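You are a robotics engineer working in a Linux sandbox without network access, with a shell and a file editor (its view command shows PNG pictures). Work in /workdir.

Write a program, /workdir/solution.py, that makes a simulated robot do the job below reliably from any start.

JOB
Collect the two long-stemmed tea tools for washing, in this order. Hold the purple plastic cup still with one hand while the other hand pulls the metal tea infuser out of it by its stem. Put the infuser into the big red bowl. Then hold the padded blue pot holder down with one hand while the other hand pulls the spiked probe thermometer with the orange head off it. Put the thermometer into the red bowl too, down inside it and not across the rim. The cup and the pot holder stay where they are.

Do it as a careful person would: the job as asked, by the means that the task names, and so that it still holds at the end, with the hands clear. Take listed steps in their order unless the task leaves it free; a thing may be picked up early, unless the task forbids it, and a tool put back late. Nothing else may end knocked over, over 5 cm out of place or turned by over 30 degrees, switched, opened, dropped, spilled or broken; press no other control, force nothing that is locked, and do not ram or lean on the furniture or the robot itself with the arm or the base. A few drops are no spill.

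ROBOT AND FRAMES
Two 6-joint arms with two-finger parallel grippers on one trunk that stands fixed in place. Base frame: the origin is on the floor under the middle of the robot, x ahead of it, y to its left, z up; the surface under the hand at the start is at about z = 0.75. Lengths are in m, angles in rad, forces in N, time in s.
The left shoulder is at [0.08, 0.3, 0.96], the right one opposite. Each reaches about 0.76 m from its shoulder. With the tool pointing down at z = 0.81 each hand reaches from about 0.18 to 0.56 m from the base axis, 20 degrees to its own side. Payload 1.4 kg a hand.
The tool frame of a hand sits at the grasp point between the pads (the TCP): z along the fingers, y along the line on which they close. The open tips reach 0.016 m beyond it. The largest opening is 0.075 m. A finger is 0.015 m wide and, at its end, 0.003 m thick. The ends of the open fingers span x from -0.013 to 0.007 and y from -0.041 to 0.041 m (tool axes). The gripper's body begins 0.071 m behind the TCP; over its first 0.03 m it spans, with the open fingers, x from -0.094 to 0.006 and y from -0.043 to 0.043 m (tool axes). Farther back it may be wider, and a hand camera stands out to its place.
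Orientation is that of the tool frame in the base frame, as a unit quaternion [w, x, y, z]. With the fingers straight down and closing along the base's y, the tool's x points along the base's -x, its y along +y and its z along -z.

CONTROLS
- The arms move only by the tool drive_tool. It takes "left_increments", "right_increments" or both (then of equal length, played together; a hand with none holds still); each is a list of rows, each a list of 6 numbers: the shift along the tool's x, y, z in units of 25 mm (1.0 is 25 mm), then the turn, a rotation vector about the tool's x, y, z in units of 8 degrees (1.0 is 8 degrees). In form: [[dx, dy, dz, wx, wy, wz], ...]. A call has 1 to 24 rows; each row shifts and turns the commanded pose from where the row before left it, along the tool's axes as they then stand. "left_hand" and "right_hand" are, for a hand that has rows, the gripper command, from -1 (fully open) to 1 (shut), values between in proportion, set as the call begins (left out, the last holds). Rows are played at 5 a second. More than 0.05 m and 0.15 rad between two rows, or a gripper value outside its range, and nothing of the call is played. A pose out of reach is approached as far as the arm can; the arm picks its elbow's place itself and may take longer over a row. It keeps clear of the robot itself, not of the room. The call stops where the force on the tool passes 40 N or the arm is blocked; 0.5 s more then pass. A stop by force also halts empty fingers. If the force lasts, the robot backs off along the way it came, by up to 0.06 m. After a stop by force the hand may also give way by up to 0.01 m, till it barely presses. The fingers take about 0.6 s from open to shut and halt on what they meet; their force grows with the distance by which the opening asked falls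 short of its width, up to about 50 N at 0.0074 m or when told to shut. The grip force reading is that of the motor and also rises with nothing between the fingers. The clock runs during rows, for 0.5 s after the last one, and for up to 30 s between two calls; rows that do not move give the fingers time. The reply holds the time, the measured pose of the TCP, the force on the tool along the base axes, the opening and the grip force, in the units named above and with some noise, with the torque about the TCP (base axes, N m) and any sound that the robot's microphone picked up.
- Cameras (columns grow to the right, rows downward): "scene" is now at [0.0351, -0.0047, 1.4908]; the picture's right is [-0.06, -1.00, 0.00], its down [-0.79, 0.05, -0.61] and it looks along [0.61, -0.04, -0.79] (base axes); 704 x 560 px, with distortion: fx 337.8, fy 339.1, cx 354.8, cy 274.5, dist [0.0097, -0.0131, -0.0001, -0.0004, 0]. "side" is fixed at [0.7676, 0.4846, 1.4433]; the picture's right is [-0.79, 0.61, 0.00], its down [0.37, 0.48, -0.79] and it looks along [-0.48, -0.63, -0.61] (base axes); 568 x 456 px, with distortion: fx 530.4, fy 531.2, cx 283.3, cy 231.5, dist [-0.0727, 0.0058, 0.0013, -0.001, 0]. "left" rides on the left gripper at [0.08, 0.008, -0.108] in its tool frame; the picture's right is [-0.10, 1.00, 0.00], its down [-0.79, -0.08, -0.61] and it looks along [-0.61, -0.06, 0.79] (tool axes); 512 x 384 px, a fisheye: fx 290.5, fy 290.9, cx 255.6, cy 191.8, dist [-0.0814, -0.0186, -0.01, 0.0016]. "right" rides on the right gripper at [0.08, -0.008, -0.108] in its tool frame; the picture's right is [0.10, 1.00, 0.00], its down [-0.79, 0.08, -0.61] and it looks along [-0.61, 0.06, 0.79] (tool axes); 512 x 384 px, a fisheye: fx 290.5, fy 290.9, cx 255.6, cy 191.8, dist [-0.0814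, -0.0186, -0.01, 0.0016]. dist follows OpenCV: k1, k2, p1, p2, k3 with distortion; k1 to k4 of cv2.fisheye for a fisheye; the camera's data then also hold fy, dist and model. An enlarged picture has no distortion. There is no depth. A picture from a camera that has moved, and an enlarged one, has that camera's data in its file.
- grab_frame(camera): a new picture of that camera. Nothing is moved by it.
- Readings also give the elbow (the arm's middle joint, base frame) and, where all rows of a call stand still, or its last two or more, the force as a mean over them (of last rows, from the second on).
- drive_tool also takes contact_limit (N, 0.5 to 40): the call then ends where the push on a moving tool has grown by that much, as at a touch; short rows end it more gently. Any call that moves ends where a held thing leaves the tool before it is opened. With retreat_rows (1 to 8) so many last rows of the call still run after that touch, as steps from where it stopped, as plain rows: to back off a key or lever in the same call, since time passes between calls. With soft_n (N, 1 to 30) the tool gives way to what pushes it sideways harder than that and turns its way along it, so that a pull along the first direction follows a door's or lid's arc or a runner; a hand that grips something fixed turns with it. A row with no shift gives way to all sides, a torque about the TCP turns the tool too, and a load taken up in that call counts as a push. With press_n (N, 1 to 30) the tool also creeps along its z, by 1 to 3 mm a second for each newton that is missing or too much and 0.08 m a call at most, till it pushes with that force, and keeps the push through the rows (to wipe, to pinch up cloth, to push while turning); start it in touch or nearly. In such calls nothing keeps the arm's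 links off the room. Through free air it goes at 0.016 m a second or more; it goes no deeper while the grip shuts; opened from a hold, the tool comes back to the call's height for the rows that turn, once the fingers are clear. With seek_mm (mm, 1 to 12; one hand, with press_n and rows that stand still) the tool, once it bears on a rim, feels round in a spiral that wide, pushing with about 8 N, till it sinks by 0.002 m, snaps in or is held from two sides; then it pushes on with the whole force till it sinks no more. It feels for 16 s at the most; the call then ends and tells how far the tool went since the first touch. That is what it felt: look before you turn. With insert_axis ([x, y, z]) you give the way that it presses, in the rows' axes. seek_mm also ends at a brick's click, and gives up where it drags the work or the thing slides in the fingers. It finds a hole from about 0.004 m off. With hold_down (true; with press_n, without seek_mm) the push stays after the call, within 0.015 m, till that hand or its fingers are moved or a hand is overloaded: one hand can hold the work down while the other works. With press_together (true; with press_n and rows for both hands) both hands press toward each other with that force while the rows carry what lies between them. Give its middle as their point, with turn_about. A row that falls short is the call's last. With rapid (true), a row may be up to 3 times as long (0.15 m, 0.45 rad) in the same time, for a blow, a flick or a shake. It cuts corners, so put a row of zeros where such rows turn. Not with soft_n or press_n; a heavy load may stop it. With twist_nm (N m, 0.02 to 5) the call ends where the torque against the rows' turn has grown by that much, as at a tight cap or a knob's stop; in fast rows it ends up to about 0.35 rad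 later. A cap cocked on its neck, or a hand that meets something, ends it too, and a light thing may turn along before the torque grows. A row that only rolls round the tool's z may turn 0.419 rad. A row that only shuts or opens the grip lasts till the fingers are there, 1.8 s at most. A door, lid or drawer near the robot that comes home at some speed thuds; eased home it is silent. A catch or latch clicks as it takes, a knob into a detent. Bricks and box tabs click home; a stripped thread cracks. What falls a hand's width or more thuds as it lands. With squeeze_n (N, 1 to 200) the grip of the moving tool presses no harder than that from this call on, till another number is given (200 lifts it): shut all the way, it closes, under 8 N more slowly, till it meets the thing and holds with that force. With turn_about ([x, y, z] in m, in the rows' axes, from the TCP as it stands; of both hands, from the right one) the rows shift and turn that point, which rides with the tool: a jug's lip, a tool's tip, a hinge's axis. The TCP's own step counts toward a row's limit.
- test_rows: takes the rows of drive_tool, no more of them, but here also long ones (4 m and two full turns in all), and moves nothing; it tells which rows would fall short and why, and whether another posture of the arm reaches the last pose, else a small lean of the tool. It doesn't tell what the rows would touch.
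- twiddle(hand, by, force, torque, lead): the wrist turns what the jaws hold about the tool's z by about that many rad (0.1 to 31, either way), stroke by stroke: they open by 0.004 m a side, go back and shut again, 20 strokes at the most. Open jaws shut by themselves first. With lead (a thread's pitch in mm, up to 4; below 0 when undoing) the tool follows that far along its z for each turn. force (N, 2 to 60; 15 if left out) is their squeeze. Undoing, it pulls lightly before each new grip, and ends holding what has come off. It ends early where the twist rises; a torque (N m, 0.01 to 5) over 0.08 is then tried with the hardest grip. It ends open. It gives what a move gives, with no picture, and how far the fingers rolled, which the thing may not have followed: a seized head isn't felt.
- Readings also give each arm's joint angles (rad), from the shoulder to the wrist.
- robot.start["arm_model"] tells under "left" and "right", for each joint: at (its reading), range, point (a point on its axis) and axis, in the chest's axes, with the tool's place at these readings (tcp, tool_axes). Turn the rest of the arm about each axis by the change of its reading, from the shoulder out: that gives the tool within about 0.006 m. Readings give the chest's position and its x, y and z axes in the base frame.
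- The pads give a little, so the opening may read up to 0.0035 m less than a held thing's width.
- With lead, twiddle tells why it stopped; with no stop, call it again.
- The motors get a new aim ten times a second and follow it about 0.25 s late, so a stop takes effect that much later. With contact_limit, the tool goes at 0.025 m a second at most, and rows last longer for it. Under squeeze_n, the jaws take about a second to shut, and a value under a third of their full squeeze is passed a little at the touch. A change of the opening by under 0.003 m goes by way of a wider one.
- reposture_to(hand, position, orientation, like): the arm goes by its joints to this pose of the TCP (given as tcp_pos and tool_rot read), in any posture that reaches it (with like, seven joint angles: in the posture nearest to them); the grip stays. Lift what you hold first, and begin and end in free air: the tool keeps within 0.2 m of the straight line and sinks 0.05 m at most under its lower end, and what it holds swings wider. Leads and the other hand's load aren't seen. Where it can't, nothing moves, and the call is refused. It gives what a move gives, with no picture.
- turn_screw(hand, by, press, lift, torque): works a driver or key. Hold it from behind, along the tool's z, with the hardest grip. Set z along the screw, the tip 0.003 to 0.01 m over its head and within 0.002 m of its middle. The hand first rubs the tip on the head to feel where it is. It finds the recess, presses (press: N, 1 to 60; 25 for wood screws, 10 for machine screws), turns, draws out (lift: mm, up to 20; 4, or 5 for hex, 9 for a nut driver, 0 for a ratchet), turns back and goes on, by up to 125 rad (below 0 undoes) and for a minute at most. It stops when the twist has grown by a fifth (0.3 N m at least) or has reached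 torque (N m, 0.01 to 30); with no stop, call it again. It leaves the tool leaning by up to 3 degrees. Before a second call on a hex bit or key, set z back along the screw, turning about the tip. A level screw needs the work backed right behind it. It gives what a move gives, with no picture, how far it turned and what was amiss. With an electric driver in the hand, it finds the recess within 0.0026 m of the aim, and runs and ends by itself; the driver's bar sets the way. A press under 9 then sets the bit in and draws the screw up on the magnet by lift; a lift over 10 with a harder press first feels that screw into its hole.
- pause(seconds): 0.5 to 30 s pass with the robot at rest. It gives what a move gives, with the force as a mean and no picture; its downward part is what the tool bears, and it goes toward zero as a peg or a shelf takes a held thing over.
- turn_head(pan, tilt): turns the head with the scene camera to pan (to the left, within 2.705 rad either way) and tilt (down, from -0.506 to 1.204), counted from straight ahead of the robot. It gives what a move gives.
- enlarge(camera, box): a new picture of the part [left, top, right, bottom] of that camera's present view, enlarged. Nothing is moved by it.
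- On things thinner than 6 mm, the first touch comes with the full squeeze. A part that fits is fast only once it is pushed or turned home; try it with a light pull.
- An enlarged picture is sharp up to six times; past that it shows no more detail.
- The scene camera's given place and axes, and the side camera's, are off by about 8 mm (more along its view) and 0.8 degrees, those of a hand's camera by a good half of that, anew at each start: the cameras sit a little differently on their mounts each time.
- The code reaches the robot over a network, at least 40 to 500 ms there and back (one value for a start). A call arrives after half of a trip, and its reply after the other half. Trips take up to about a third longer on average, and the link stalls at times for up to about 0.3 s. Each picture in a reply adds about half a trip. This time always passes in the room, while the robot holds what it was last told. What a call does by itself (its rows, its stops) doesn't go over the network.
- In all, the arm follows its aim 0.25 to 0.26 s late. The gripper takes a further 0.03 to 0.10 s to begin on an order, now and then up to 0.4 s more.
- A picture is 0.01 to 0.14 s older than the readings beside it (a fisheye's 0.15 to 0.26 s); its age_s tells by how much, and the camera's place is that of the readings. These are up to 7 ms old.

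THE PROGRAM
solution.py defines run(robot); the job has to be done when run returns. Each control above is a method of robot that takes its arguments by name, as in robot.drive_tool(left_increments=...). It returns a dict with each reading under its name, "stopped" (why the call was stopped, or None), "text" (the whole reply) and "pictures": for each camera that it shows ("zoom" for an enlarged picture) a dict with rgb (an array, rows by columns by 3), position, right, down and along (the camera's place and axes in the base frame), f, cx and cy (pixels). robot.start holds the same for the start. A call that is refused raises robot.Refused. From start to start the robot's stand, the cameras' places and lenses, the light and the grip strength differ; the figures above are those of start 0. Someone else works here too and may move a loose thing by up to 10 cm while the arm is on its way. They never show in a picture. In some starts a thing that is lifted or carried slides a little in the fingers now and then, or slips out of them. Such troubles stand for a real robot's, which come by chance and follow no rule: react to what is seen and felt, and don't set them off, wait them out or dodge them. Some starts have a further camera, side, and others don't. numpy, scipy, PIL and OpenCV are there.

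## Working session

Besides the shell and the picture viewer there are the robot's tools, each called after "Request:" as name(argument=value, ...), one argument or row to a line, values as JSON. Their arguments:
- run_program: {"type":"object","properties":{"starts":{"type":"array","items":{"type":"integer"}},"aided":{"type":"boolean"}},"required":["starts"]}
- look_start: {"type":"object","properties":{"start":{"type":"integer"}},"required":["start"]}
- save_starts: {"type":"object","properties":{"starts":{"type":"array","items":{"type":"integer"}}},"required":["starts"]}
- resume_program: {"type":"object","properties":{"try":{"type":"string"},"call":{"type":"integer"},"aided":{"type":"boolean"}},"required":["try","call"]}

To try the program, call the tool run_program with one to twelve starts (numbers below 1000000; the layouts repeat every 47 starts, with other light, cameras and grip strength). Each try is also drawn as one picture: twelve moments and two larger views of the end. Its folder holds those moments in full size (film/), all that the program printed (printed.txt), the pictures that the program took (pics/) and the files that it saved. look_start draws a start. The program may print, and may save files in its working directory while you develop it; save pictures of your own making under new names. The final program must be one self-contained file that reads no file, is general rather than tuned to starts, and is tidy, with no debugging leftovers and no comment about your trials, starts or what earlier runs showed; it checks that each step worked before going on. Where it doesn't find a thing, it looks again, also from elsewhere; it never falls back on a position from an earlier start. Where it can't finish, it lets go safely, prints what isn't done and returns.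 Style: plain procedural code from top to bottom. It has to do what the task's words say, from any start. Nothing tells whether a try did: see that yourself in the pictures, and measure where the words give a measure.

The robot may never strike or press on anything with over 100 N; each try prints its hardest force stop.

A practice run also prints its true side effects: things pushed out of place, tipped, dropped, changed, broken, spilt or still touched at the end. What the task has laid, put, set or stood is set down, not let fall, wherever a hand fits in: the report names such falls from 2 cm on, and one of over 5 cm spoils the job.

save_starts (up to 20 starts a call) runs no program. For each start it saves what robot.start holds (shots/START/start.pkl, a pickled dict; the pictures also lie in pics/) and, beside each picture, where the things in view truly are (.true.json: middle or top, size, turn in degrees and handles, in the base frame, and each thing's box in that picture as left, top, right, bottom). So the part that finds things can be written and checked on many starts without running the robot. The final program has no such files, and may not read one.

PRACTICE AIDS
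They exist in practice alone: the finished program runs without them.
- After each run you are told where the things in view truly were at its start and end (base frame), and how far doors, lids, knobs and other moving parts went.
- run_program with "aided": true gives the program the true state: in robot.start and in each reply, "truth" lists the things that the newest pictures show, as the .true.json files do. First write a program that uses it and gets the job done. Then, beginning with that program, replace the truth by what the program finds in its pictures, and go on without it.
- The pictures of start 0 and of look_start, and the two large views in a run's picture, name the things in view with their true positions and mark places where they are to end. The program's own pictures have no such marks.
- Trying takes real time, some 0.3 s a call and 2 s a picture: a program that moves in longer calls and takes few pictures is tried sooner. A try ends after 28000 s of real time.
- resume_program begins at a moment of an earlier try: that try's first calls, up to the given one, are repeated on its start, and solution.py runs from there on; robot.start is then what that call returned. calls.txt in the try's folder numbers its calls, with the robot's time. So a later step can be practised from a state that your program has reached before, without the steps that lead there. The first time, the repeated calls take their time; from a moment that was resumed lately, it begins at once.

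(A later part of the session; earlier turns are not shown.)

```bash
cd /workdir && cat src/4_see.py
```

```text
# ---------------------------------------------------------------- cameras

def to_pixels(picture, Q):
    """Pixels of points given in the camera's axes."""
    if picture.get('model') == 'fisheye':
        r = np.hypot(Q[:, 0], Q[:, 1]) + 1e-12
        a = np.minimum(np.arctan2(r, Q[:, 2]), 1.15)
        xy = Q[:, :2] * (a * np.polyval(np.r_[picture['dist'][::-1], 1], a * a) / r)[:, None]
    else:
        xy = Q[:, :2] / np.maximum(Q[:, 2:], 0.02)
    return xy * [picture['f'], picture.get('fy', picture['f'])] + [picture['cx'], picture['cy']]


def to_rays(picture, uv):
    xy = (np.atleast_2d(uv) - np.array([picture['cx'], picture['cy']])) / [picture['f'], picture.get('fy', picture['f'])]
    r = np.linalg.norm(xy, axis=1) + 1e-12
    a = np.arctan(r)
    if picture.get('model') == 'fisheye':
        t = np.linspace(0, 1.15, 400)
        a = np.interp(r, t * np.polyval(np.r_[picture['dist'][::-1], 1], t * t), t)
    return np.column_stack([xy * (np.sin(a) / r)[:, None], np.cos(a)])


def camera_axes(picture):
    return np.array([picture['right'], picture['down'], picture['along']], float)


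def viewpoint(picture, x=None):
    """Where the camera of a picture truly was, and its axes as rows."""
    x = S['x'] if x is None else x
    if picture['camera'] == 'scene':
        error = x[SLOT['scene']]
        return picture['position'] + error[:3], camera_axes(picture) @ turn(error[3:]).T
    eye = S['eye'][picture['camera']]
    p, R = true_chain(picture['camera'], joints(picture['camera']), x)[:2]
    return p + R @ eye['position'], eye['axes'] @ R.T


def project(picture, points):
    position, axes = viewpoint(picture)
    return to_pixels(picture, (np.atleast_2d(points) - position) @ axes.T)


def on_plane(picture, uv, z):
    position, axes = viewpoint(picture)
    rays = to_rays(picture, uv) @ axes
    return position + rays * ((z - position[2]) / np.minimum(rays[:, 2], -1e-3))[:, None]


def silhouette(picture, points):
    """Mask of the convex hull of points."""
    mask = np.zeros(picture['rgb'].shape[:2], np.uint8)
    position, axes = viewpoint(picture)
    Q = (points - position) @ axes.T
    Q = Q[Q[:, 2] > 0.35 * np.linalg.norm(Q, axis=1)]
    if len(Q) > 2:
        cv2.fillConvexPoly(mask, cv2.convexHull(to_pixels(picture, Q).round().astype(np.int32)), 1)
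    return mask


def skin(spheres):
    directions = np.vstack([np.eye(3), -np.eye(3), lathe([(0.82, -0.57), (0.82, 0.57)], 6)])
    return (spheres[:, None, :3] + spheres[:, None, 3:] * directions).reshape(-1, 3)


def grown(mask, pixels):
    return cv2.dilate(mask, cv2.getStructuringElement(cv2.MORPH_ELLIPSE, (2 * pixels + 1,) * 2))


def hidden(picture, depth=9.0):
    """Mask of what the arms cover up to some distance from the camera, and of the picture's border."""
    mask, position = np.ones(picture['rgb'].shape[:2], np.uint8), viewpoint(picture)[0]
    mask[1:-1, 1:-1] = 0
    for hand in OTHER:
        groups = parts(hand, joints(hand), S['now'][hand + '_gripper_width'])
        own = hand == picture['camera']
        for spheres in groups[:3] + groups[8:] if own else groups:
            near = own | (np.linalg.norm(spheres[:, :3] - position, axis=1) - spheres[:, 3] < depth)
            mask |= silhouette(picture, skin(spheres[near] + [0, 0, 0, 0 if own else 0.008]))
    if picture.get('model') == 'fisheye':
        v, u = np.indices(mask.shape)
        mask[np.hypot(u - picture['cx'], v - picture['cy']) > 0.93 * picture['f']] = 1
    return grown(mask, 2)


def colour_masks(g):
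    a, b = g[..., 0] - g[..., 1], g[..., 2] - g[..., 1]
    masks = {'purple': (a > 0.1) & (b > 0.04) & (b + 0.6 * a > 0.33), 'red': a > 0.65, 'blue': (a < -0.1) & (b > 0.22)}
    masks = {k: cv2.morphologyEx(m.astype(np.uint8), cv2.MORPH_OPEN, np.ones((3, 3), np.uint8)) for k, m in masks.items()}
    step = cv2.morphologyEx(np.dstack([a, b]), cv2.MORPH_GRADIENT, np.ones((5, 5), np.uint8))
    return dict(masks, edge=np.linalg.norm(step, axis=2) > 0.16)


def blobs(mask):
    n, labels, stats, _ = cv2.connectedComponentsWithStats(mask)
    return [(labels == k).astype(np.uint8) for k in np.argsort(-stats[:, 4]) if k > 0 and stats[k, 4] > 40]


def prepared(picture, camera):
    g = np.log(cv2.GaussianBlur(picture['rgb'].astype(np.float32), (0, 0), 0.9) + 6)
    return dict(picture, camera=camera, log=g, colours=colour_masks(g))


def take(robot, camera, box=None):
    reply = robot.grab_frame(camera=camera) if box is None else robot.enlarge(camera=camera, box=box)
    return prepared(reply['pictures'][camera if box is None else 'zoom'], camera)


def find_eye(hand, picture):
    """The camera's place in the tool frame, from where the edges of the open fingers lie in its picture."""
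    p, R = read_pose(hand)
    position, axes = (picture['position'] - p) @ R, camera_axes(picture) @ R
    corners = np.array([[0.0072, 0.0392, 0.0161], [0.0097, 0.043, -0.0146], [0.0098, 0.0579, -0.0514],
                        [-0.0038, 0.0372, 0.0155], [-0.0464, 0.0392, -0.033]])
    edges = [(corners[a] * [1, s, 1], corners[b] * [1, s, 1], n) for s in (1, -1)
             for a, b, n in ((0, 1, 12), (1, 2, 16), (0, 3, 5), (3, 4, 18))]
    points = np.vstack([a + np.outer((np.arange(n) + 0.5) / n, b - a) for a, b, n in edges])
    ahead = points + np.vstack([np.tile(0.001 * unit(b - a), (n, 1)) for a, b, n in edges])
    along = to_pixels(picture, (ahead - position) @ axes.T) - to_pixels(picture, (points - position) @ axes.T)
    along /= np.linalg.norm(along, axis=1)[:, None]
    g = cv2.GaussianBlur(np.log(picture['rgb'].astype(np.float32) + 12), (0, 0), 1.2)
    g = np.dstack([g.mean(2), 3 * (g[..., 0] - g[..., 1]), 2 * (g[..., 1] - g[..., 2])])
    slopes = cv2.Sobel(g, cv2.CV_32F, 1, 0), cv2.Sobel(g, cv2.CV_32F, 0, 1)
    for step, n in ((0.0012, 14), (0.0003, 6)):
        trials = position + (np.indices((2 * n + 1,) * 3).reshape(3, -1).T - n) * step
        uv = to_pixels(picture, (points - trials[:, None]).reshape(-1, 3) @ axes.T).reshape(len(trials), -1, 2)
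        gx, gy = [cv2.remap(s, uv.astype(np.float32), None, cv2.INTER_LINEAR) for s in slopes]
        across = np.linalg.norm(gx * along[:, 1:] - gy * along[:, :1], axis=2)
        position = trials[np.sqrt(across).mean(1).argmax()]
    return {'position': position, 'axes': axes}


# ---------------------------------------------------------------- the estimate

def shape_at(name, x=None):
    values = (S['x'] if x is None else x)[SLOT[name]]
    return SHAPE[name] @ turn([0, 0, values[3]]).T + values[:3]


def beyond(rays, points):
    """By what angle each ray passes outside the silhouette of a convex set of points."""
    w = unit(rays.mean(0))
    e = unit(np.cross(w, [0.8, 0.5, 0.1]))
    flat = points @ np.array([e, np.cross(w, e)]).T / np.maximum(points @ w, 1e-3)[:, None]
    hull = points[cv2.convexHull(flat.astype(np.float32), returnPoints=False)[:, 0]]
    normals = np.cross(hull, np.roll(hull, -1, 0))
    normals *= (-np.sign(normals @ points.mean(0)) / (np.linalg.norm(normals, axis=1) + 1e-15))[:, None]
    return (rays @ normals.T).max(1)


def farthest(picture, name):
    """About how far from the camera a thing's outline lies at most."""
    return np.percentile(np.linalg.norm(shape_at(name) - viewpoint(picture)[0], axis=1), 60 if name == 'cup' else 100)


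def outlines(picture, names):
    """For each thing, rays along the free outline of the blobs that lie about where it is expected."""
    expected = {name: silhouette(picture, shape_at(name)) for name in names}
    found = {}
    for name in names:
        covered = hidden(picture, farthest(picture, name))
        near, mask = grown(expected[name], 36), np.zeros_like(covered)
        rivals = [m for other, m in expected.items() if other != name and COLOUR[other] == COLOUR[name]]
        for blob in blobs(picture['colours'][COLOUR[name]]):
            if (blob & near).sum() > 0.5 * blob.sum() and all((blob & m).sum() <= (blob & expected[name]).sum() for m in rivals):
                mask |= blob
        if mask.sum() <= max(100, 0.15 * (expected[name] > covered).sum()):
            continue
        if name == 'head' and (unit(viewpoint(picture)[0] - place(name)[0])[2] < 0.42
                               or (expected[name] & covered).sum() > 0.6 * expected[name].sum()):
            continue
        uv = np.vstack(cv2.findContours(mask, cv2.RETR_EXTERNAL, cv2.CHAIN_APPROX_NONE)[0])[:, 0]
        rays = to_rays(picture, uv)
        usable = picture['colours']['edge'] > covered
        if name != 'head':
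            usable &= grown(picture['colours']['purple' if name == 'bowl' else 'red'], 4) == 0
        keep = (beyond(rays, rays) * picture['f'] > -2.5) & usable[uv[:, 1], uv[:, 0]]
        if keep.sum() > 50:
            found[name] = rays[keep][::1 + keep.sum() // 60]
    return found


def loosened(P, name, amount):
    """The covariance after a thing may have been moved, or an arm may have bent otherwise, by some amount."""
    P = P.copy()
    spread = ARM_DRIFT if name in OTHER else np.array([0.03, 0.03, 0.003, 0.3])
    P[SLOT[name], SLOT[name]] += np.diag(amount * spread) ** 2
    return P


def reset(name, values, spread):
    """Forgets what was known of a part of the estimate."""
    where = np.arange(len(S['x']))[name if isinstance(name, slice) else SLOT[name]]
    S['x'][where], S['P'][where, :], S['P'][:, where] = values, 0, 0
    S['P'][where, where] = np.square(spread)


def fit(picture, seen, P):
    """The estimate that best fits both the outlines and what was known: its cost, values, covariance and misfits."""
    position = viewpoint(picture)[0]
    sigma = np.concatenate([np.full(len(rays), np.hypot(0.7 / picture['f'], ROUGH[name] / np.linalg.norm(place(name)[0] - position)))
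                            for name, rays in seen.items()])
    share = np.concatenate([np.full(len(rays), 12 / len(rays)) for rays in seen.values()])
    free = np.concatenate([np.arange(len(P))[SLOT[name]] for name in [picture['camera'], *seen]])

    def misfit(x):
        position, axes = viewpoint(picture, x)
        return (np.concatenate([beyond(rays, (shape_at(name, x) - position) @ axes.T) for name, rays in seen.items()])
                + 0.8 / picture['f']) / sigma

    x, known = S['x'].copy(), np.linalg.inv(P)
    for scale in (40, 20, 10, 5, 3, 2, 1.5, 1.5, 1.5):
        r, J = misfit(x), np.zeros((len(sigma), len(x)))
        for k in free:
            J[:, k] = (misfit(x + 1e-4 * np.eye(len(x))[k]) - r) / 1e-4
        weight = share / (1 + (r / scale) ** 2) / max(1, scale / 5)
        H = known + J.T @ (J * weight[:, None])
        x += np.linalg.solve(H, known @ (S['x'] - x) - J.T @ (weight * r))
    r = misfit(x)
    cost = (x - S['x']) @ known @ (x - S['x']) + 2.25 * share @ np.log1p(r * r / 2.25)
    pieces = np.split(np.abs(r), np.cumsum([len(rays) for rays in seen.values()])[:-1])
    return cost, x, np.linalg.inv(H), {name: np.median(piece) for name, piece in zip(seen, pieces)}


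def absorb(picture, names, needed=()):
    """Refines the estimate with a picture, allowing that things were moved; returns the things that it showed."""
    hand = picture['camera']
    if hand in OTHER:
        reset(slice(SLOT[hand].stop - 6, SLOT[hand].stop), 0, ARM_SPREAD[-6:])
        S['P'] = loosened(S['P'], hand, 0.2 + 0.8 * min(1, np.linalg.norm(joints(hand) - S['looked'][hand])))
        S['looked'][hand] = joints(hand)
    seen = outlines(picture, names)
    while seen and set(needed) <= set(seen):
        P = S['P']
        for name in seen:
            P = loosened(P, name, 0.02)
        best = fit(picture, seen, P)
        for _ in range(2):
            if best[0] < 16 + 8 * len(seen):
                break
            trials = [(fit(picture, seen, loosened(P, name, 1)), name) for name in seen]
            result, name = min(trials, key=lambda trial: trial[0][0])
            if result[0] > best[0] - 14:
                break
            best, P = result, loosened(P, name, 1)
        worst = max(best[3], key=best[3].get)
        if best[3][worst] < 2:
            S['x'], S['P'] = best[1:3]
            break
        del seen[worst]
    update_lying()
    return list(seen)


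def update_lying():
    for name, spheres in S['laid'].items():
        S['lying'][name] = moved(spheres, place('bowl')[0], np.eye(3))
    if S['infuser'] == 'cup':
        S['lying']['infuser'] = moved(INFUSER, place('cup')[0] + 0.004 * UP, turn([0, -np.pi / 2, 0]))
    if S['thermometer'] == 'out':
        S['lying']['thermometer'] = moved(THERMOMETER, place('head')[0] + 0.0085 * UP, place('head')[1])


def things():
    return ['cup', 'bowl', 'pad'] + ['head'] * (S['thermometer'] == 'out')


def layout():
    return np.array([place(name)[0] for name in things()])


def in_place(picture, name):
    """Whether a thing's colour fills most of the place where it is expected and stops near its outline."""
    expected, free, colour = silhouette(picture, shape_at(name)), hidden(picture, farthest(picture, name)) == 0, picture['colours'][COLOUR[name]]
    inside, around = (expected > 0) & free, (grown(expected, 30) > grown(expected, 12)) & free
    return colour[inside].sum() > 0.6 * inside.sum() and colour[around].sum() <= 0.15 * around.sum()


def look(robot, hand, target):
    """Takes in what a hand's camera sees. It is Trouble if the target is not there or things have been moved."""
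    before, picture = layout(), take(robot, hand)
    seen = absorb(picture, [name for name in things() if name != 'pad'], [target] if target else [])
    if target and target not in seen and not in_place(picture, target):
        raise Trouble('the %s is not where it was' % target)
    if np.linalg.norm(layout() - before, axis=1).max() > 0.028:
        raise Trouble('things have been moved')


# ---------------------------------------------------------------- finding things

def stripe(picture, start, headings, span, aside):
    """For each heading from a point, how much the line over a span of distances differs from both its sides."""
    along = np.array([level(heading) for heading in headings])[:, None]
    points = start + along * np.linspace(*span, 20)[:, None]
    middle, one, two = [cv2.remap(picture['log'], project(picture, P.reshape(-1, 3)).astype(np.float32)[None], None,
                                  cv2.INTER_LINEAR, borderMode=cv2.BORDER_REPLICATE).reshape(P.shape)
                        for P in (points + side * np.cross(UP, along) for side in (0, aside, -aside))]
    return np.median(np.minimum(np.linalg.norm(middle - one, axis=2), np.linalg.norm(middle - two, axis=2)), axis=1)


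def dark_spots(picture):
    """Pixels of dark spots of about the size of the infuser's knob, the darkest first."""
    scale = picture['f'] / np.linalg.norm(viewpoint(picture)[0] - place('pad')[0])
    disc = cv2.getStructuringElement(cv2.MORPH_ELLIPSE, (int(0.03 * scale) | 1,) * 2)
    dark = cv2.morphologyEx(cv2.GaussianBlur(picture['log'].max(2), (0, 0), 0.003 * scale), cv2.MORPH_BLACKHAT, disc)
    v, u = np.nonzero((dark == cv2.dilate(dark, disc)) & (dark > 0.3) & (hidden(picture) == 0))
    return np.column_stack([u, v])[np.argsort(-dark[v, u])]


def knob_over_cup(picture):
    knob = place('cup')[0] + KNOB * UP
    return any(np.linalg.norm(on_plane(picture, uv, knob[2]) - knob) < 0.02 for uv in dark_spots(picture))


def spot_infuser(picture):
    """Looks for the infuser lying on the table: a dark knob, a thin stem from it and then a broad basket."""
    headings, best = np.arange(0, 360, 2), (0.12, None, None)
    for uv in dark_spots(picture)[:40]:
        knob = on_plane(picture, uv, surface(on_plane(picture, uv, TABLE + 0.012)[0]) + 0.01)[0]
        if 0.25 < knob[0] < 0.85 and abs(knob[1]) < 0.55 and room(balls([knob], 0), ['table', 'pad']) > 0.002:
            fits = np.minimum(stripe(picture, knob + 0.003 * UP, headings, (0.016, 0.075), 0.007),
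                              stripe(picture, knob + 0.012 * UP, headings, (0.092, 0.124), 0.034))
            if fits.max() > best[0]:
                best = fits.max(), knob, headings[fits.argmax()]
    print('spot_infuser', best)
    if best[1] is not None:
        R = turn([0, 0, np.radians(best[2] + 180)]) @ turn([0, 0.085, 0])
        S['lying']['infuser'] = moved(INFUSER, best[1] - KNOB * R[:, 0], R)
    return best[1] is not None


def filling(picture):
    """The area within the bowl's rim that is not red."""
    opening = silhouette(picture, place('bowl')[0] + lathe([(0.096, BOWL[-1, 1])])) > 0
    return np.pi * 0.096 ** 2 * (1 - picture['colours']['red'][opening].sum() / max(1, opening.sum()))


def spot(picture, name):
    """Looks over the whole table for a thing by its colour and size, and puts the estimate there."""
    height, smallest, largest = {'cup': (0.05, 0.002, 0.016), 'bowl': (0.07, 0.012, 0.08), 'pad': (0.01, 0.005, 0.05),
                                 'head': (0.008, 0.0007, 0.0045)}[name]
    taken = hidden(picture)
    if name == 'head' and 'bowl' in S['found']:
        taken |= silhouette(picture, shape_at('bowl'))
    for blob in blobs(picture['colours'][COLOUR[name]]):
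        P = on_plane(picture, cv2.convexHull(cv2.findNonZero(blob))[:, 0], FOOT[name] + height)[:, :2].astype(np.float32)
        centre, sides, angle = cv2.minAreaRect(P)
        if (not (smallest < cv2.contourArea(P) < largest and 0.15 < centre[0] < 1 and abs(centre[1]) < 0.7)
                or (grown(blob, 3) & taken).sum() > 0.1 * blob.sum()):
            continue
        foot = np.r_[centre, FOOT[name]]
        if name == 'head':
            foot[2] = surface(foot)
            headings = [angle + 90 * (sides[0] < sides[1]) + back + off for back in (0, 180) for off in range(-8, 9)]
            angle = headings[stripe(picture, foot + height * UP, headings, (0.045, 0.13), 0.006).argmax()]
        reset(name, [*foot, np.radians(angle)], [0.04, 0.04, 0.002, 0.2])
        S['found'].add(name)
        return True
    return False


def table_picture(robot):
    """An enlarged picture of the part of the table that the arms reach."""
    overview = S['overview']
    uv = project(overview, np.array([[x, y, TABLE] for x in (0.27, 0.88) for y in (-0.42, 0.42)]))
    size = np.array(overview['rgb'].shape[1::-1]) - 1
    return take(robot, 'scene', [int(v) for v in np.r_[np.clip(uv.min(0), 0, size), np.clip(uv.max(0), 0, size)]])


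def survey(robot):
    """Takes in what the head camera sees of the table; returns the picture and the things that it showed."""
    picture = table_picture(robot)
    seen = absorb(picture, [name for name in things() if name in S['found']])
    if [name for name in things() if name not in seen and spot(picture, name)]:
        seen = absorb(picture, [name for name in things() if name in S['found']])
    return picture, seen


def face(robot, pan):
    note(robot.turn_head(pan=pan, tilt=0.92))
    reset('scene', 0, SCENE_SPREAD)
    S['overview'] = take(robot, 'scene')
    return S['overview']


def look_around(robot, finder):
    """Tries a finder on pictures from each free hand held over the table and from the turned head, until it succeeds."""
    def found_in(picture):
        absorb(picture, [name for name in things() if name in S['found']])
        return finder(picture)

    found = False
    for hand in OTHER:
        if not found and hand not in S['load']:
            travel(robot, hand, np.array([0.5, 0.2 * SIDE[hand], TABLE + 0.25]), frame(-30 * SIDE[hand], 70))
            found = found_in(take(robot, hand))
            park(robot, hand)
    if not found:
        found = any(found_in(face(robot, pan)) for pan in (0.45, -0.45))
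        face(robot, 0)
    return found


def find_things(robot):
    """Finds all that stands on the table; returns the head camera's picture of it."""
    picture, seen = survey(robot)
    for name in things():
        if name not in seen and not (name in S['found'] and in_place(picture, name)):
            if not look_around(robot, lambda view: spot(view, name)):
                raise Trouble('the %s is not to be seen' % name)
            picture, seen = survey(robot)
    return picture


def spot_tool(picture, name):
    if name == 'infuser' and knob_over_cup(picture):
        S[name] = 'cup'
    elif spot_infuser(picture) if name == 'infuser' else spot(picture, 'head'):
        S[name] = 'out'
    update_lying()
    return S[name] != 'unknown'


def find_tool(robot, name):
    """Finds a tool whose place is not known: in the bowl, in the cup or lying somewhere."""
    picture = find_things(robot)
    print('filling', round(1e4 * S['filling'], 1), round(1e4 * filling(picture), 1))
    if filling(picture) > S['filling'] + TOOLS[name]['area'] and (name == 'infuser' or not spot(picture, 'head')):
        S[name] = 'bowl'
        return
    S['laid'].pop(name, None)
    S['lying'].pop(name, None)
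    if not spot_tool(picture, name) and not look_around(robot, lambda view: spot_tool(view, name)):
        raise Trouble('the %s is not to be seen' % name)
```

```bash
cd /workdir && cat src/5_job.py src/debug.py
```

```text
# ---------------------------------------------------------------- out of the cup

def cup_pose(heading, pitch, height, back=0.0):
    return place('cup')[0] + height * UP - (0.012 + back) * level(heading), frame(heading, pitch)


def stem_pose(heading, pitch, up=0.0):
    R = frame(heading, pitch)
    return place('cup')[0] + (0.004 + STEM_GRIP + up) * UP - 0.009 * R[:, 2], R


def plan_pull(near=None, settled=0):
    """How the left hand holds the cup and the right one takes the stem; so many values of an earlier plan are kept."""
    def cost(v):
        q, total = effort('left', *cup_pose(*v[:3]))
        total += effort('left', *cup_pose(*v[:3], 0.03), q, 0.003)[1] / 2
        left, holding = parts('left', q, OPEN), body('left', q, 0.066)
        gaps, q = [room(np.vstack(left[:2]), ['cup', 'infuser']), room(np.vstack(left[2:]))], None
        for up in (0, 0.04, 0.07, 0.11):
            q, value = effort('right', *stem_pose(*v[3:], up), q, 0.08 * up)
            total += value / (3 if up else 1)
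            right = parts('right', q, 0.005 if up else 0.016)
            gaps += [room(np.vstack(right[2:]), ['infuser']), gap(np.vstack(right), holding if up else np.vstack(left))]
        return total + penalty(gaps) + 4 * (v[2] - 0.05) + 0.002 * v[3]

    bounds = [(-110, -35), (12, 38), (0.05, 0.068), (0, 90), (-2, 9)]
    bounds[:settled] = [(near[k], near[k]) for k in range(settled)]
    v, value = search(cost, bounds, 300 if near is None else 100 - 15 * settled, near)
    print('plan_pull', v.round(3), round(value, 2))
    if value > 12:
        raise Trouble('both hands do not fit at the cup')
    return v


def load(hand, name):
    """Notes that a tool, which lay at a known place, now rides in a hand."""
    p, R = pose(hand)
    S['load'][hand], S['picked'] = moved(S['lying'].pop(name), -p @ R, R.T), R
    S[name] = hand


def pull_infuser(robot):
    """The left hand waits beside the cup, the right one comes round the stem, the left holds, the right pulls."""
    for hand, opening in (('right', 0.04), ('left', OPEN)):
        heading = heading_of(place('cup')[0] - shoulder(hand))
        open_to(robot, hand, opening)
        travel(robot, hand, place('cup')[0] + 0.23 * UP - 0.2 * level(heading), frame(heading, 50))
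        look(robot, hand, 'cup')
    plan = plan_pull()
    p, R = cup_pose(*plan[:3], 0.06)
    travel(robot, 'left', p + 0.01 * UP, R)
    look(robot, 'left', 'cup')
    plan = plan_pull(plan)
    travel(robot, 'right', *stem_pose(*plan[3:], 0.055))
    look(robot, 'left', 'cup')
    S['exit']['right'] = 0.03, 0.06 * UP
    straight(robot, 'right', *stem_pose(*plan[3:], 0.016))
    look(robot, 'right', 'cup')
    plan = plan_pull(plan, 2)
    straight(robot, 'right', *stem_pose(*plan[3:]), within=0.003)
    open_to(robot, 'right', 0.016)

    S['exit']['left'] = OPEN, 0.012 * UP - 0.055 * level(plan[0])
    straight(robot, 'left', *cup_pose(*plan[:3], 0.028))
    look(robot, 'left', 'cup')
    straight(robot, 'left', *cup_pose(*plan[:3]), within=0.004)
    if not grip(robot, 'left', 9, (0.052, 0.072)):
        raise Trouble('the cup is not in the grip')
    S['P'] = loosened(S['P'], 'cup', 0.1)
    absorb(take(robot, 'right'), ['cup'])

    p, R = stem_pose(*plan_pull(plan, 3)[3:])
    for _ in range(3):
        straight(robot, 'right', p, R, within=0.004)
        if grip(robot, 'right', TOOLS['infuser']['squeeze'], TOOLS['infuser']['widths']):
            break
        on_knob = S['now']['right_gripper_width'] > 0.005
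        p = p + 0.004 * (-UP if on_knob else R[:, 2])
        open_to(robot, 'right', 0.024)
    else:
        raise Trouble('the stem is not in the grip')
    load('right', 'infuser')
    S['exit']['right'] = None, 0.1 * UP
    p, R = pose('right')
    straight(robot, 'right', p + 0.12 * UP, R, within=0.022)
    del S['exit']['right']
    park(robot, 'left')


# ---------------------------------------------------------------- off the pot holder or the table

def pick_pose(name, back, pitch, lean, up=0.0):
    """From above and across a lying tool, with the fingertips just over what it lies on."""
    tool = TOOLS[name]
    origin, axes = own_frame(S['lying'][name], tool['shape'])
    heading, p = heading_of(axes[:, 0]) + back, origin + tool['grip'] * axes[:, 0]
    R = turn(np.radians(lean) * level(heading)) @ frame(heading, pitch)
    tips = p + np.array([[x, side * tool['opening'] / 2, 0.016] for x in (-0.011, 0.007) for side in (1, -1)]) @ R.T
    return p + R[:, 2] / R[2, 2] * (max(0, lowest(S['lying'][name]) + 0.002 - tips[:, 2].min()) + up), R


def plan_pick(name):
    """Which hand takes a lying tool, and how. A hand that has not reached into the bowl is the last choice."""
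    def cost(hand, back, v):
        p, R = pick_pose(name, back, *v)
        q, total = effort(hand, p, R)
        groups = parts(hand, q, TOOLS[name]['opening'])
        q, value = effort(hand, *pick_pose(name, back, *v, 0.05), q)
        gaps = [room(np.vstack(groups[:2]), [name, 'table', 'pad']), room(np.vstack(groups[2:])), room(body(hand, q), [name])]
        shallow = max(0, (point - p) @ R[:, 2] - 0.011)
        return total + value + penalty(gaps) + 600 * shallow + 3e-4 * ((v[0] - 78) ** 2 + v[1] ** 2) + 0.002 * back

    origin, axes = own_frame(S['lying'][name], TOOLS[name]['shape'])
    point, plans = origin + TOOLS[name]['grip'] * axes[:, 0], []
    for hand in OTHER:
        for back in (0, 180):
            v, value = search(lambda v: cost(hand, back, v), [(35, 115), (-45, 45)], 60)
            plans.append((value + 5 * (hand == S['too short']), hand, (back, *v)))
    value, hand, plan = min(plans)
    print('plan_pick', [(round(float(a), 2), b, np.round(c).tolist()) for a, b, c in sorted(plans)[:2]])
    if value > 12:
        raise Trouble('the %s lies where no hand can take it' % name)
    return hand, plan


def press_pose(u, v, heading, pitch, roll, up=0.0):
    foot, axes = place('pad')
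    R = frame(heading, pitch, roll)
    corner = min((R @ [x, 0, 0.016] for x in (-0.011, 0.007)), key=lambda point: point[2])
    return foot + axes @ [u, v, PAD_TOP + up] - corner, R


def plan_press(hand, pick):
    """Where a hand presses on the pot holder, clear of the other one as that takes the thermometer."""
    def cost(v):
        q, total = effort(hand, *press_pose(*v))
        total += effort(hand, *press_pose(*v, 0.05), q)[1]
        groups = parts(hand, q, 0)
        gaps = [room(np.vstack(groups[:2]), ['pad', 'table']) - 0.006, room(np.vstack(groups[2:])) - 0.004,
                gap(lifted, np.vstack(groups)) - 0.006] + [gap(spheres, np.vstack(groups)) - 0.01 for spheres in other]
        return total + penalty(gaps) + 2e-4 * (v[3] - 85) ** 2 + 20 * (v[0] ** 2 + v[1] ** 2)

    other = [body(OTHER[hand], posture(OTHER[hand], *pick_pose('thermometer', *pick, up))[0], 0.05) for up in (0, 0.05)]
    lifted = S['lying']['thermometer'] + [0, 0, 0.04, 0]
    radial = heading_of(place('pad')[0] - shoulder(hand))
    v, value = search(cost, [(-0.062, 0.062), (-0.062, 0.062), (radial - 60, radial + 60), (45, 90), (-140, 140)], 450)
    print('plan_press', v.round(3), round(value, 2))
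    if value > 12:
        raise Trouble('both hands do not fit at the pot holder')
    return v


def hold_pad(robot, hand, pick):
    """Sets the shut fingertips on the pot holder and lets the joints' aims lead as far as a push of 5 N needs."""
    press = plan_press(hand, pick)
    open_to(robot, hand, 0)
    travel(robot, hand, *press_pose(*press, 0.07))
    before = layout()
    if 'pad' not in absorb(take(robot, hand), things()) + survey(robot)[1] or np.abs(layout() - before).max() > 0.02:
        raise Trouble('things have been moved')
    S['exit'][hand] = None, 0.05 * UP
    straight(robot, hand, *press_pose(*press, 0.008), within=0.006)
    p, R = press_pose(*press)
    q = line(hand, p, R)[-1]
    _, _, points, axes = true_chain(hand, q)
    drive(robot, hand, [q, q + np.insert(np.cross(axes, p - points) @ (-5 * UP) / STIFFNESS, 2, 0)], 0.004, free=False)
    off = pose(hand)[0] - p
    print('press', off.round(4), S['now'][hand + '_ft_force'])
    if off[2] < -0.009 or np.linalg.norm(off) > 0.02:
        raise Trouble('the pot holder is not held down')


def pick_up(robot, name):
    """Takes a lying tool. If it is the thermometer on the pot holder, the other hand holds that down meanwhile."""
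    tool, (hand, pick) = TOOLS[name], plan_pick(name)
    if name == 'thermometer' and any(surface(point) == TABLE + PAD_TOP for point in S['lying'][name][:, :3]):
        hold_pad(robot, OTHER[hand], pick)
    open_to(robot, hand, tool['opening'])
    for up in (0.09, 0.035):
        travel(robot, hand, *pick_pose(name, *pick, up))
        look(robot, hand, 'head' if name == 'thermometer' else None)
    S['exit'][hand] = tool['opening'], pick_pose(name, *pick, 0.05)[0] - pick_pose(name, *pick)[0]
    straight(robot, hand, *pick_pose(name, *pick), within=0.003)
    if not grip(robot, hand, tool['squeeze'], tool['widths']):
        S[name] = 'unknown'
        raise Trouble('the %s is not in the grip' % name)
    if name == 'thermometer':
        S['P'] = loosened(S['P'], 'head', 0.1)
        absorb(take(robot, hand), ['head'])
    p, R = pick_pose(name, *pick, 0.05)
    load(hand, name)
    del S['exit'][hand]
    straight(robot, hand, p, R)
    park(robot, OTHER[hand])


# ---------------------------------------------------------------- into the bowl

def resting(shape, heading, slope, aside):
    """Origin and axes of a tool that lies at a slope in the bowl, as low as it can."""
    R = turn([0, 0, np.radians(heading)]) @ turn([0, -np.radians(slope), 0])
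    spheres = moved(shape, aside * R[:, 1], R)
    shifts = np.outer(np.linspace(-0.1, 0.0, 101), level(heading))
    r = np.linalg.norm(spheres[:, :2] + shifts[:, None, :2], axis=2)
    wall = np.interp(r + 0.7 * spheres[:, 3], *BOWL_INSIDE.T, right=1)
    heights = (wall + 0.8 * spheres[:, 3] - spheres[:, 2]).max(1)
    return place('bowl')[0] + aside * R[:, 1] + shifts[heights.argmin()] + heights.min() * UP, R


def lay_pose(name, heading, slope, aside, lean, up=0.0):
    origin, R = resting(TOOLS[name]['shape'], heading, slope, aside)
    held_at, held_axes = own_frame(S['load'][S[name]], TOOLS[name]['shape'])
    along = held_axes[:, 0]
    upward = unit(along[2] * along - UP)
    tool = R @ turn([np.radians(lean), 0, 0]) @ np.array([along, np.cross(upward, along), upward])
    return origin + up * UP - 0.003 * level(heading) - tool @ held_at, tool


def plan_lay(name):
    """Which way a tool is laid in the bowl, and the cost of that. The first lies across the way the second will come."""
    def cost(v):
        q, total = effort(S[name], *lay_pose(name, *v))
        groups = parts(S[name], q, TOOLS[name]['opening'] - 0.008)
        q, value = effort(S[name], *lay_pose(name, *v, 0.07), q)
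        gaps = [room(np.vstack(groups[:-1])) - 0.004, room(body(S[name], q)), room(groups[-1], ['bowl', 'table'])]
        total += 0.3 * abs(level(v[0]) @ unit(place('bowl')[0] - shoulder('left'))) * (name == 'infuser')
        return total + value + penalty(gaps) + 0.02 * (v[1] - 20) + 2e-4 * v[3] ** 2 + 500 * v[2] ** 2

    v, value = search(cost, [(-180, 180), (20, 36), (-0.015, 0.015), (-35, 35)], 360)
    print('lay', v.round(3), round(value, 2))
    return v, value


def put_down(robot, name, pose_at):
    """Lowers a held tool until it rests, lets it go and leaves; pose_at maps a height over the goal to a pose."""
    hand = S[name]
    S['exit'][hand] = None, 0.07 * UP
    lower(robot, hand, pose_at)
    S['lying'][name] = moved(S['load'].pop(hand), *pose(hand))
    S[name] = 'unknown'
    open_to(robot, hand, TOOLS[name]['opening'] - 0.008)
    park(robot, hand)


def set_aside(robot, name):
    """Sets a held tool down on a free part of the table, the way up that it was taken."""
    def pose_at(x, y, yaw, up=0.0):
        R = turn([0, 0, yaw]) @ S['picked']
        return np.array([x, y, TABLE + MAT + up - lowest(moved(S['load'][hand], 0, R))]), R

    def cost(v):
        q, total = effort(hand, *pose_at(*v))
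        groups = parts(hand, q, OPEN)
        return total + penalty([room(np.vstack(groups), ['table']) - 0.01]) + 3 * abs(v[1])

    hand = S[name]
    v = search(cost, [(0.36, 0.58), (-0.4, 0.4), (-np.pi, np.pi)])[0]
    travel(robot, hand, *pose_at(*v, 0.06))
    straight(robot, hand, *pose_at(*v, 0.028))
    put_down(robot, name, lambda up: pose_at(*v, up))


def lay_in_bowl(robot, name):
    hand, (v, value) = S[name], plan_lay(name)
    if value > 4.5:
        S['too short'] = hand
        set_aside(robot, name)
        raise Trouble('the %s hand cannot reach into the bowl with that grip' % hand)
    travel(robot, hand, *lay_pose(name, *v, 0.11))
    look(robot, hand, 'bowl')
    S['exit'][hand] = None, 0.07 * UP
    straight(robot, hand, *lay_pose(name, *v, 0.045), step=0.012)
    look(robot, hand, 'bowl')
    straight(robot, hand, *lay_pose(name, *v, 0.028), within=0.006)
    put_down(robot, name, lambda up: lay_pose(name, *v, up))
    origin, R = resting(TOOLS[name]['shape'], v[0], 10, v[2])
    S['laid'][name] = moved(TOOLS[name]['shape'], origin - place('bowl')[0], R)


# ---------------------------------------------------------------- the job

def begin(robot):
    start = robot.start
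    S.update(infuser='unknown', thermometer='out', filling=1.0, x=np.zeros(52), P=np.eye(52), found=set(),
             joints={}, load={}, lying={}, laid={}, exit={}, slack={hand: np.zeros(7) for hand in OTHER},
             model={hand: {key: np.array(value, float) for key, value in start['arm_model'][hand].items()} for hand in OTHER},
             chest=np.array(start['chest position']))
    S['too short'] = None
    note(start)
    S['levers'] = {hand: jacobian(p, points, axes)[:3] for hand in OTHER for p, _, points, axes in [chain(hand, joints(hand))]}
    S['eye'] = {hand: find_eye(hand, start['pictures'][hand]) for hand in OTHER}
    S['looked'] = {hand: joints(hand) for hand in OTHER}
    for hand in OTHER:
        reset(hand, 0, ARM_SPREAD)
        S['exit'][hand] = None, 0.07 * UP
    face(robot, 0)


def clear_hands(robot):
    """Notes which tool has slipped out, if any, and takes both hands out of the way."""
    for name, tool in TOOLS.items():
        if S[name] in OTHER and not grip(robot, S[name], tool['squeeze'], (0.002, OPEN)):
            del S['load'][S[name]]
            S[name] = 'unknown'
    hands = sorted(OTHER, key=lambda hand: (hand not in S['load'], hand == 'left'))
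    for hand in hands:
        back_out(robot, hand)
    if S['found']:
        survey(robot)
    for hand in hands:
        park(robot, hand)


def collect(robot, name):
    """Brings a tool into the bowl from wherever it now is."""
    if S[name] == 'unknown':
        find_tool(robot, name)
    if S[name] != 'bowl':
        S['filling'] = filling(find_things(robot))
    if S[name] == 'cup':
        pull_infuser(robot)
    if S[name] == 'out':
        pick_up(robot, name)
    if S[name] in OTHER:
        lay_in_bowl(robot, name)
        find_tool(robot, name)
    if S[name] != 'bowl':
        raise Trouble('the %s is not in the bowl' % name)


def do_job(robot):
    clear_hands(robot)
    for name in TOOLS:
        collect(robot, name)


def let_go(robot):
    clear_hands(robot)
    for name in TOOLS:
        if S[name] in OTHER:
            set_aside(robot, name)
    for hand in OTHER:
        open_to(robot, hand, OPEN)


def keep_trying(robot, work, tries):
    for _ in range(tries):
        try:
            work(robot)
            return
        except (Trouble, robot.Refused) as trouble:
            print('Trouble:', trouble)


def run(robot):
    begin(robot)
    keep_trying(robot, do_job, 8)
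    keep_trying(robot, let_go, 3)
    for name in TOOLS:
        print('The %s is in the bowl.' % name if S[name] == 'bowl' else 'Not done: the %s is not in the bowl.' % name)


# ================= development hooks =================
import pickle as _pk, time as _time, traceback as _tb
_LOG = []; _STATES = {}; _last = [None]
import copy as _copy
def _snap():
    return _copy.deepcopy({k: v for k, v in S.items() if k not in ('now', 'overview', 'truth', 'fits') and not k.startswith('picture')})
class _Rec:
    def __init__(self, robot):
        self._r = robot; self.start = robot.start; self.Refused = robot.Refused; self.n = 0
    def __getattr__(self, name):
        f = getattr(self._r, name)
        def g(**k):
            _last[0] = _snap(); r = f(**k); self.n += 1; S['n'] = self.n
            for t in r.get('truth') or []:
                o = S.get('truth', {}).get(t['name'])
                if o and 'centre' in t and t['name'] in ('purple plastic cup', 'popcorn bowl', 'pot holder') and np.linalg.norm(np.subtract(t['centre'], o['centre'])) > 0.004: print('   [%d] TRUTH MOVED' % self.n, t['name'], o['centre'], t['centre'])
            if 'heard' in r.get('text', ''): print('   [%d]' % self.n, [l for l in r['text'].split('\n') if 'heard' in l])
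            if r.get('truth'): S['truth'] = {**S.get('truth', {}), **{t['name']: t for t in r['truth'] if 'centre' in t}}
            if r.get('stopped'): print('   [%d] STOPPED' % self.n, r['stopped'])
            _LOG.append((name, k, dict(r)))
            _STATES[self.n - 1] = _last[0]; _last[0] = None
            return r
        return g
_absorb = absorb
_fit = fit
def fit(picture, seen, P):
    r = _fit(picture, seen, P); S['fits'].append((round(r[0]), {k: round(float(v), 1) for k, v in r[3].items()})); return r
def absorb(picture, names, *a):
    S['fits'] = []; x0 = S['x'].copy(); t = _time.process_time()
    h = picture['camera']; p0 = pose(h)[0] if h != 'scene' else 0
    r = _absorb(picture, names, *a)
    d = {n: (1000 * (S['x'] - x0)[SLOT[n]][:3]).round().astype(int).tolist() for n in r}
    print('   [%s] %s' % (S.get('n'), h), 'dtcp', (1000 * (pose(h)[0] - p0)).round().tolist() if h != 'scene' else '', d, S['fits'][:1], len(S['fits']), S['fits'][-1:] if len(S['fits']) > 1 else '')
    return r
_straight = straight
def straight(robot, hand, p, R, **k):
    n0 = S.get('n')
    _straight(robot, hand, p, R, **k)
    a, b = pose(hand)
    print('   [%s-%s] straight %s' % (n0 + 1, S.get('n'), hand), p.round(3), 'err', (1000 * (a - p)).round(1), np.degrees(turn_vector(b @ R.T)).round(1), 'room %.3f gap %.3f' % (room(np.vstack(parts(hand, joints(hand), 0.03)[2:8])), gap(body('left'), body('right'))))
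def _traced(name):
    f = globals()[name]
    def g(robot, *a):
        print('STEP', name, [x for x in a if isinstance(x, str)], 'at call', S.get('n'), S['infuser'], S['thermometer'], 't', S['now']['t'])
        return f(robot, *a)
    globals()[name] = g
for _n in ('pull_infuser', 'pick_up', 'lay_in_bowl', 'set_aside', 'find_tool', 'look_around', 'clear_hands'): _traced(_n)
_grip = grip
def grip(robot, hand, *a):
    r = _grip(robot, hand, *a); print('   [%s] grip' % S.get('n'), hand, S['now'][hand + '_gripper_width'], r); return r
_drive = drive
def drive(robot, hand, route, step=0.025, free=True):
    r = _drive(robot, hand, route, step, free)
    if not free: print('   [%s] contact move' % S.get('n'), (1000 * (pose(hand)[0] - true_chain(hand, route[-1])[0])).round(1), S['now'][hand + '_ft_force'])
    return r
_call = call
_F = {}
def call(robot, **k):
    if FAULT and not _F:
        rng = np.random.default_rng(int(1e5 * abs(np.sum(robot.start['left_tcp_pos']) + 7 * np.sum(robot.start['right_tcp_pos']))))
        _F.update({n: int(rng.integers(*FAULT[n])) for n in FAULT}); print('FAULT plan', _F)
    for name in _F:
        hand = S[name]; key = hand + '_increments'
        if hand in OTHER and key in k and _F[name] >= 0 and np.any(k[key]):
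            if _F[name] < len(k[key]):
                _call(robot, **{key: k[key][:_F[name] + 1]}); _F[name] = -1
                print('FAULT drop', name, pose(hand)[0].round(3))
                _call(robot, **{key: [[0.0] * 6] * 4, hand + '_hand': -0.3}); _call(robot, **{key: [[0.0] * 6] * 6, hand + '_hand': 1.0})
                S['now']['stopped'] = 'slipped'; return False
            _F[name] -= len(k[key])
    return _call(robot, **k)
_run = run
def run(robot):
    np.set_printoptions(suppress=True, linewidth=200)
    try:
        _run(_Rec(robot))
    except Exception:
        print(_tb.format_exc())
    print('cpu', _time.process_time(), 'est', {n: S['x'][SLOT[n]].round(4).tolist() for n in ('cup', 'bowl', 'pad', 'head')})
    print('.\n' * 12)
    _pk.dump((dict(robot.start), _LOG, _STATES), open('log.pkl', 'wb'))
```

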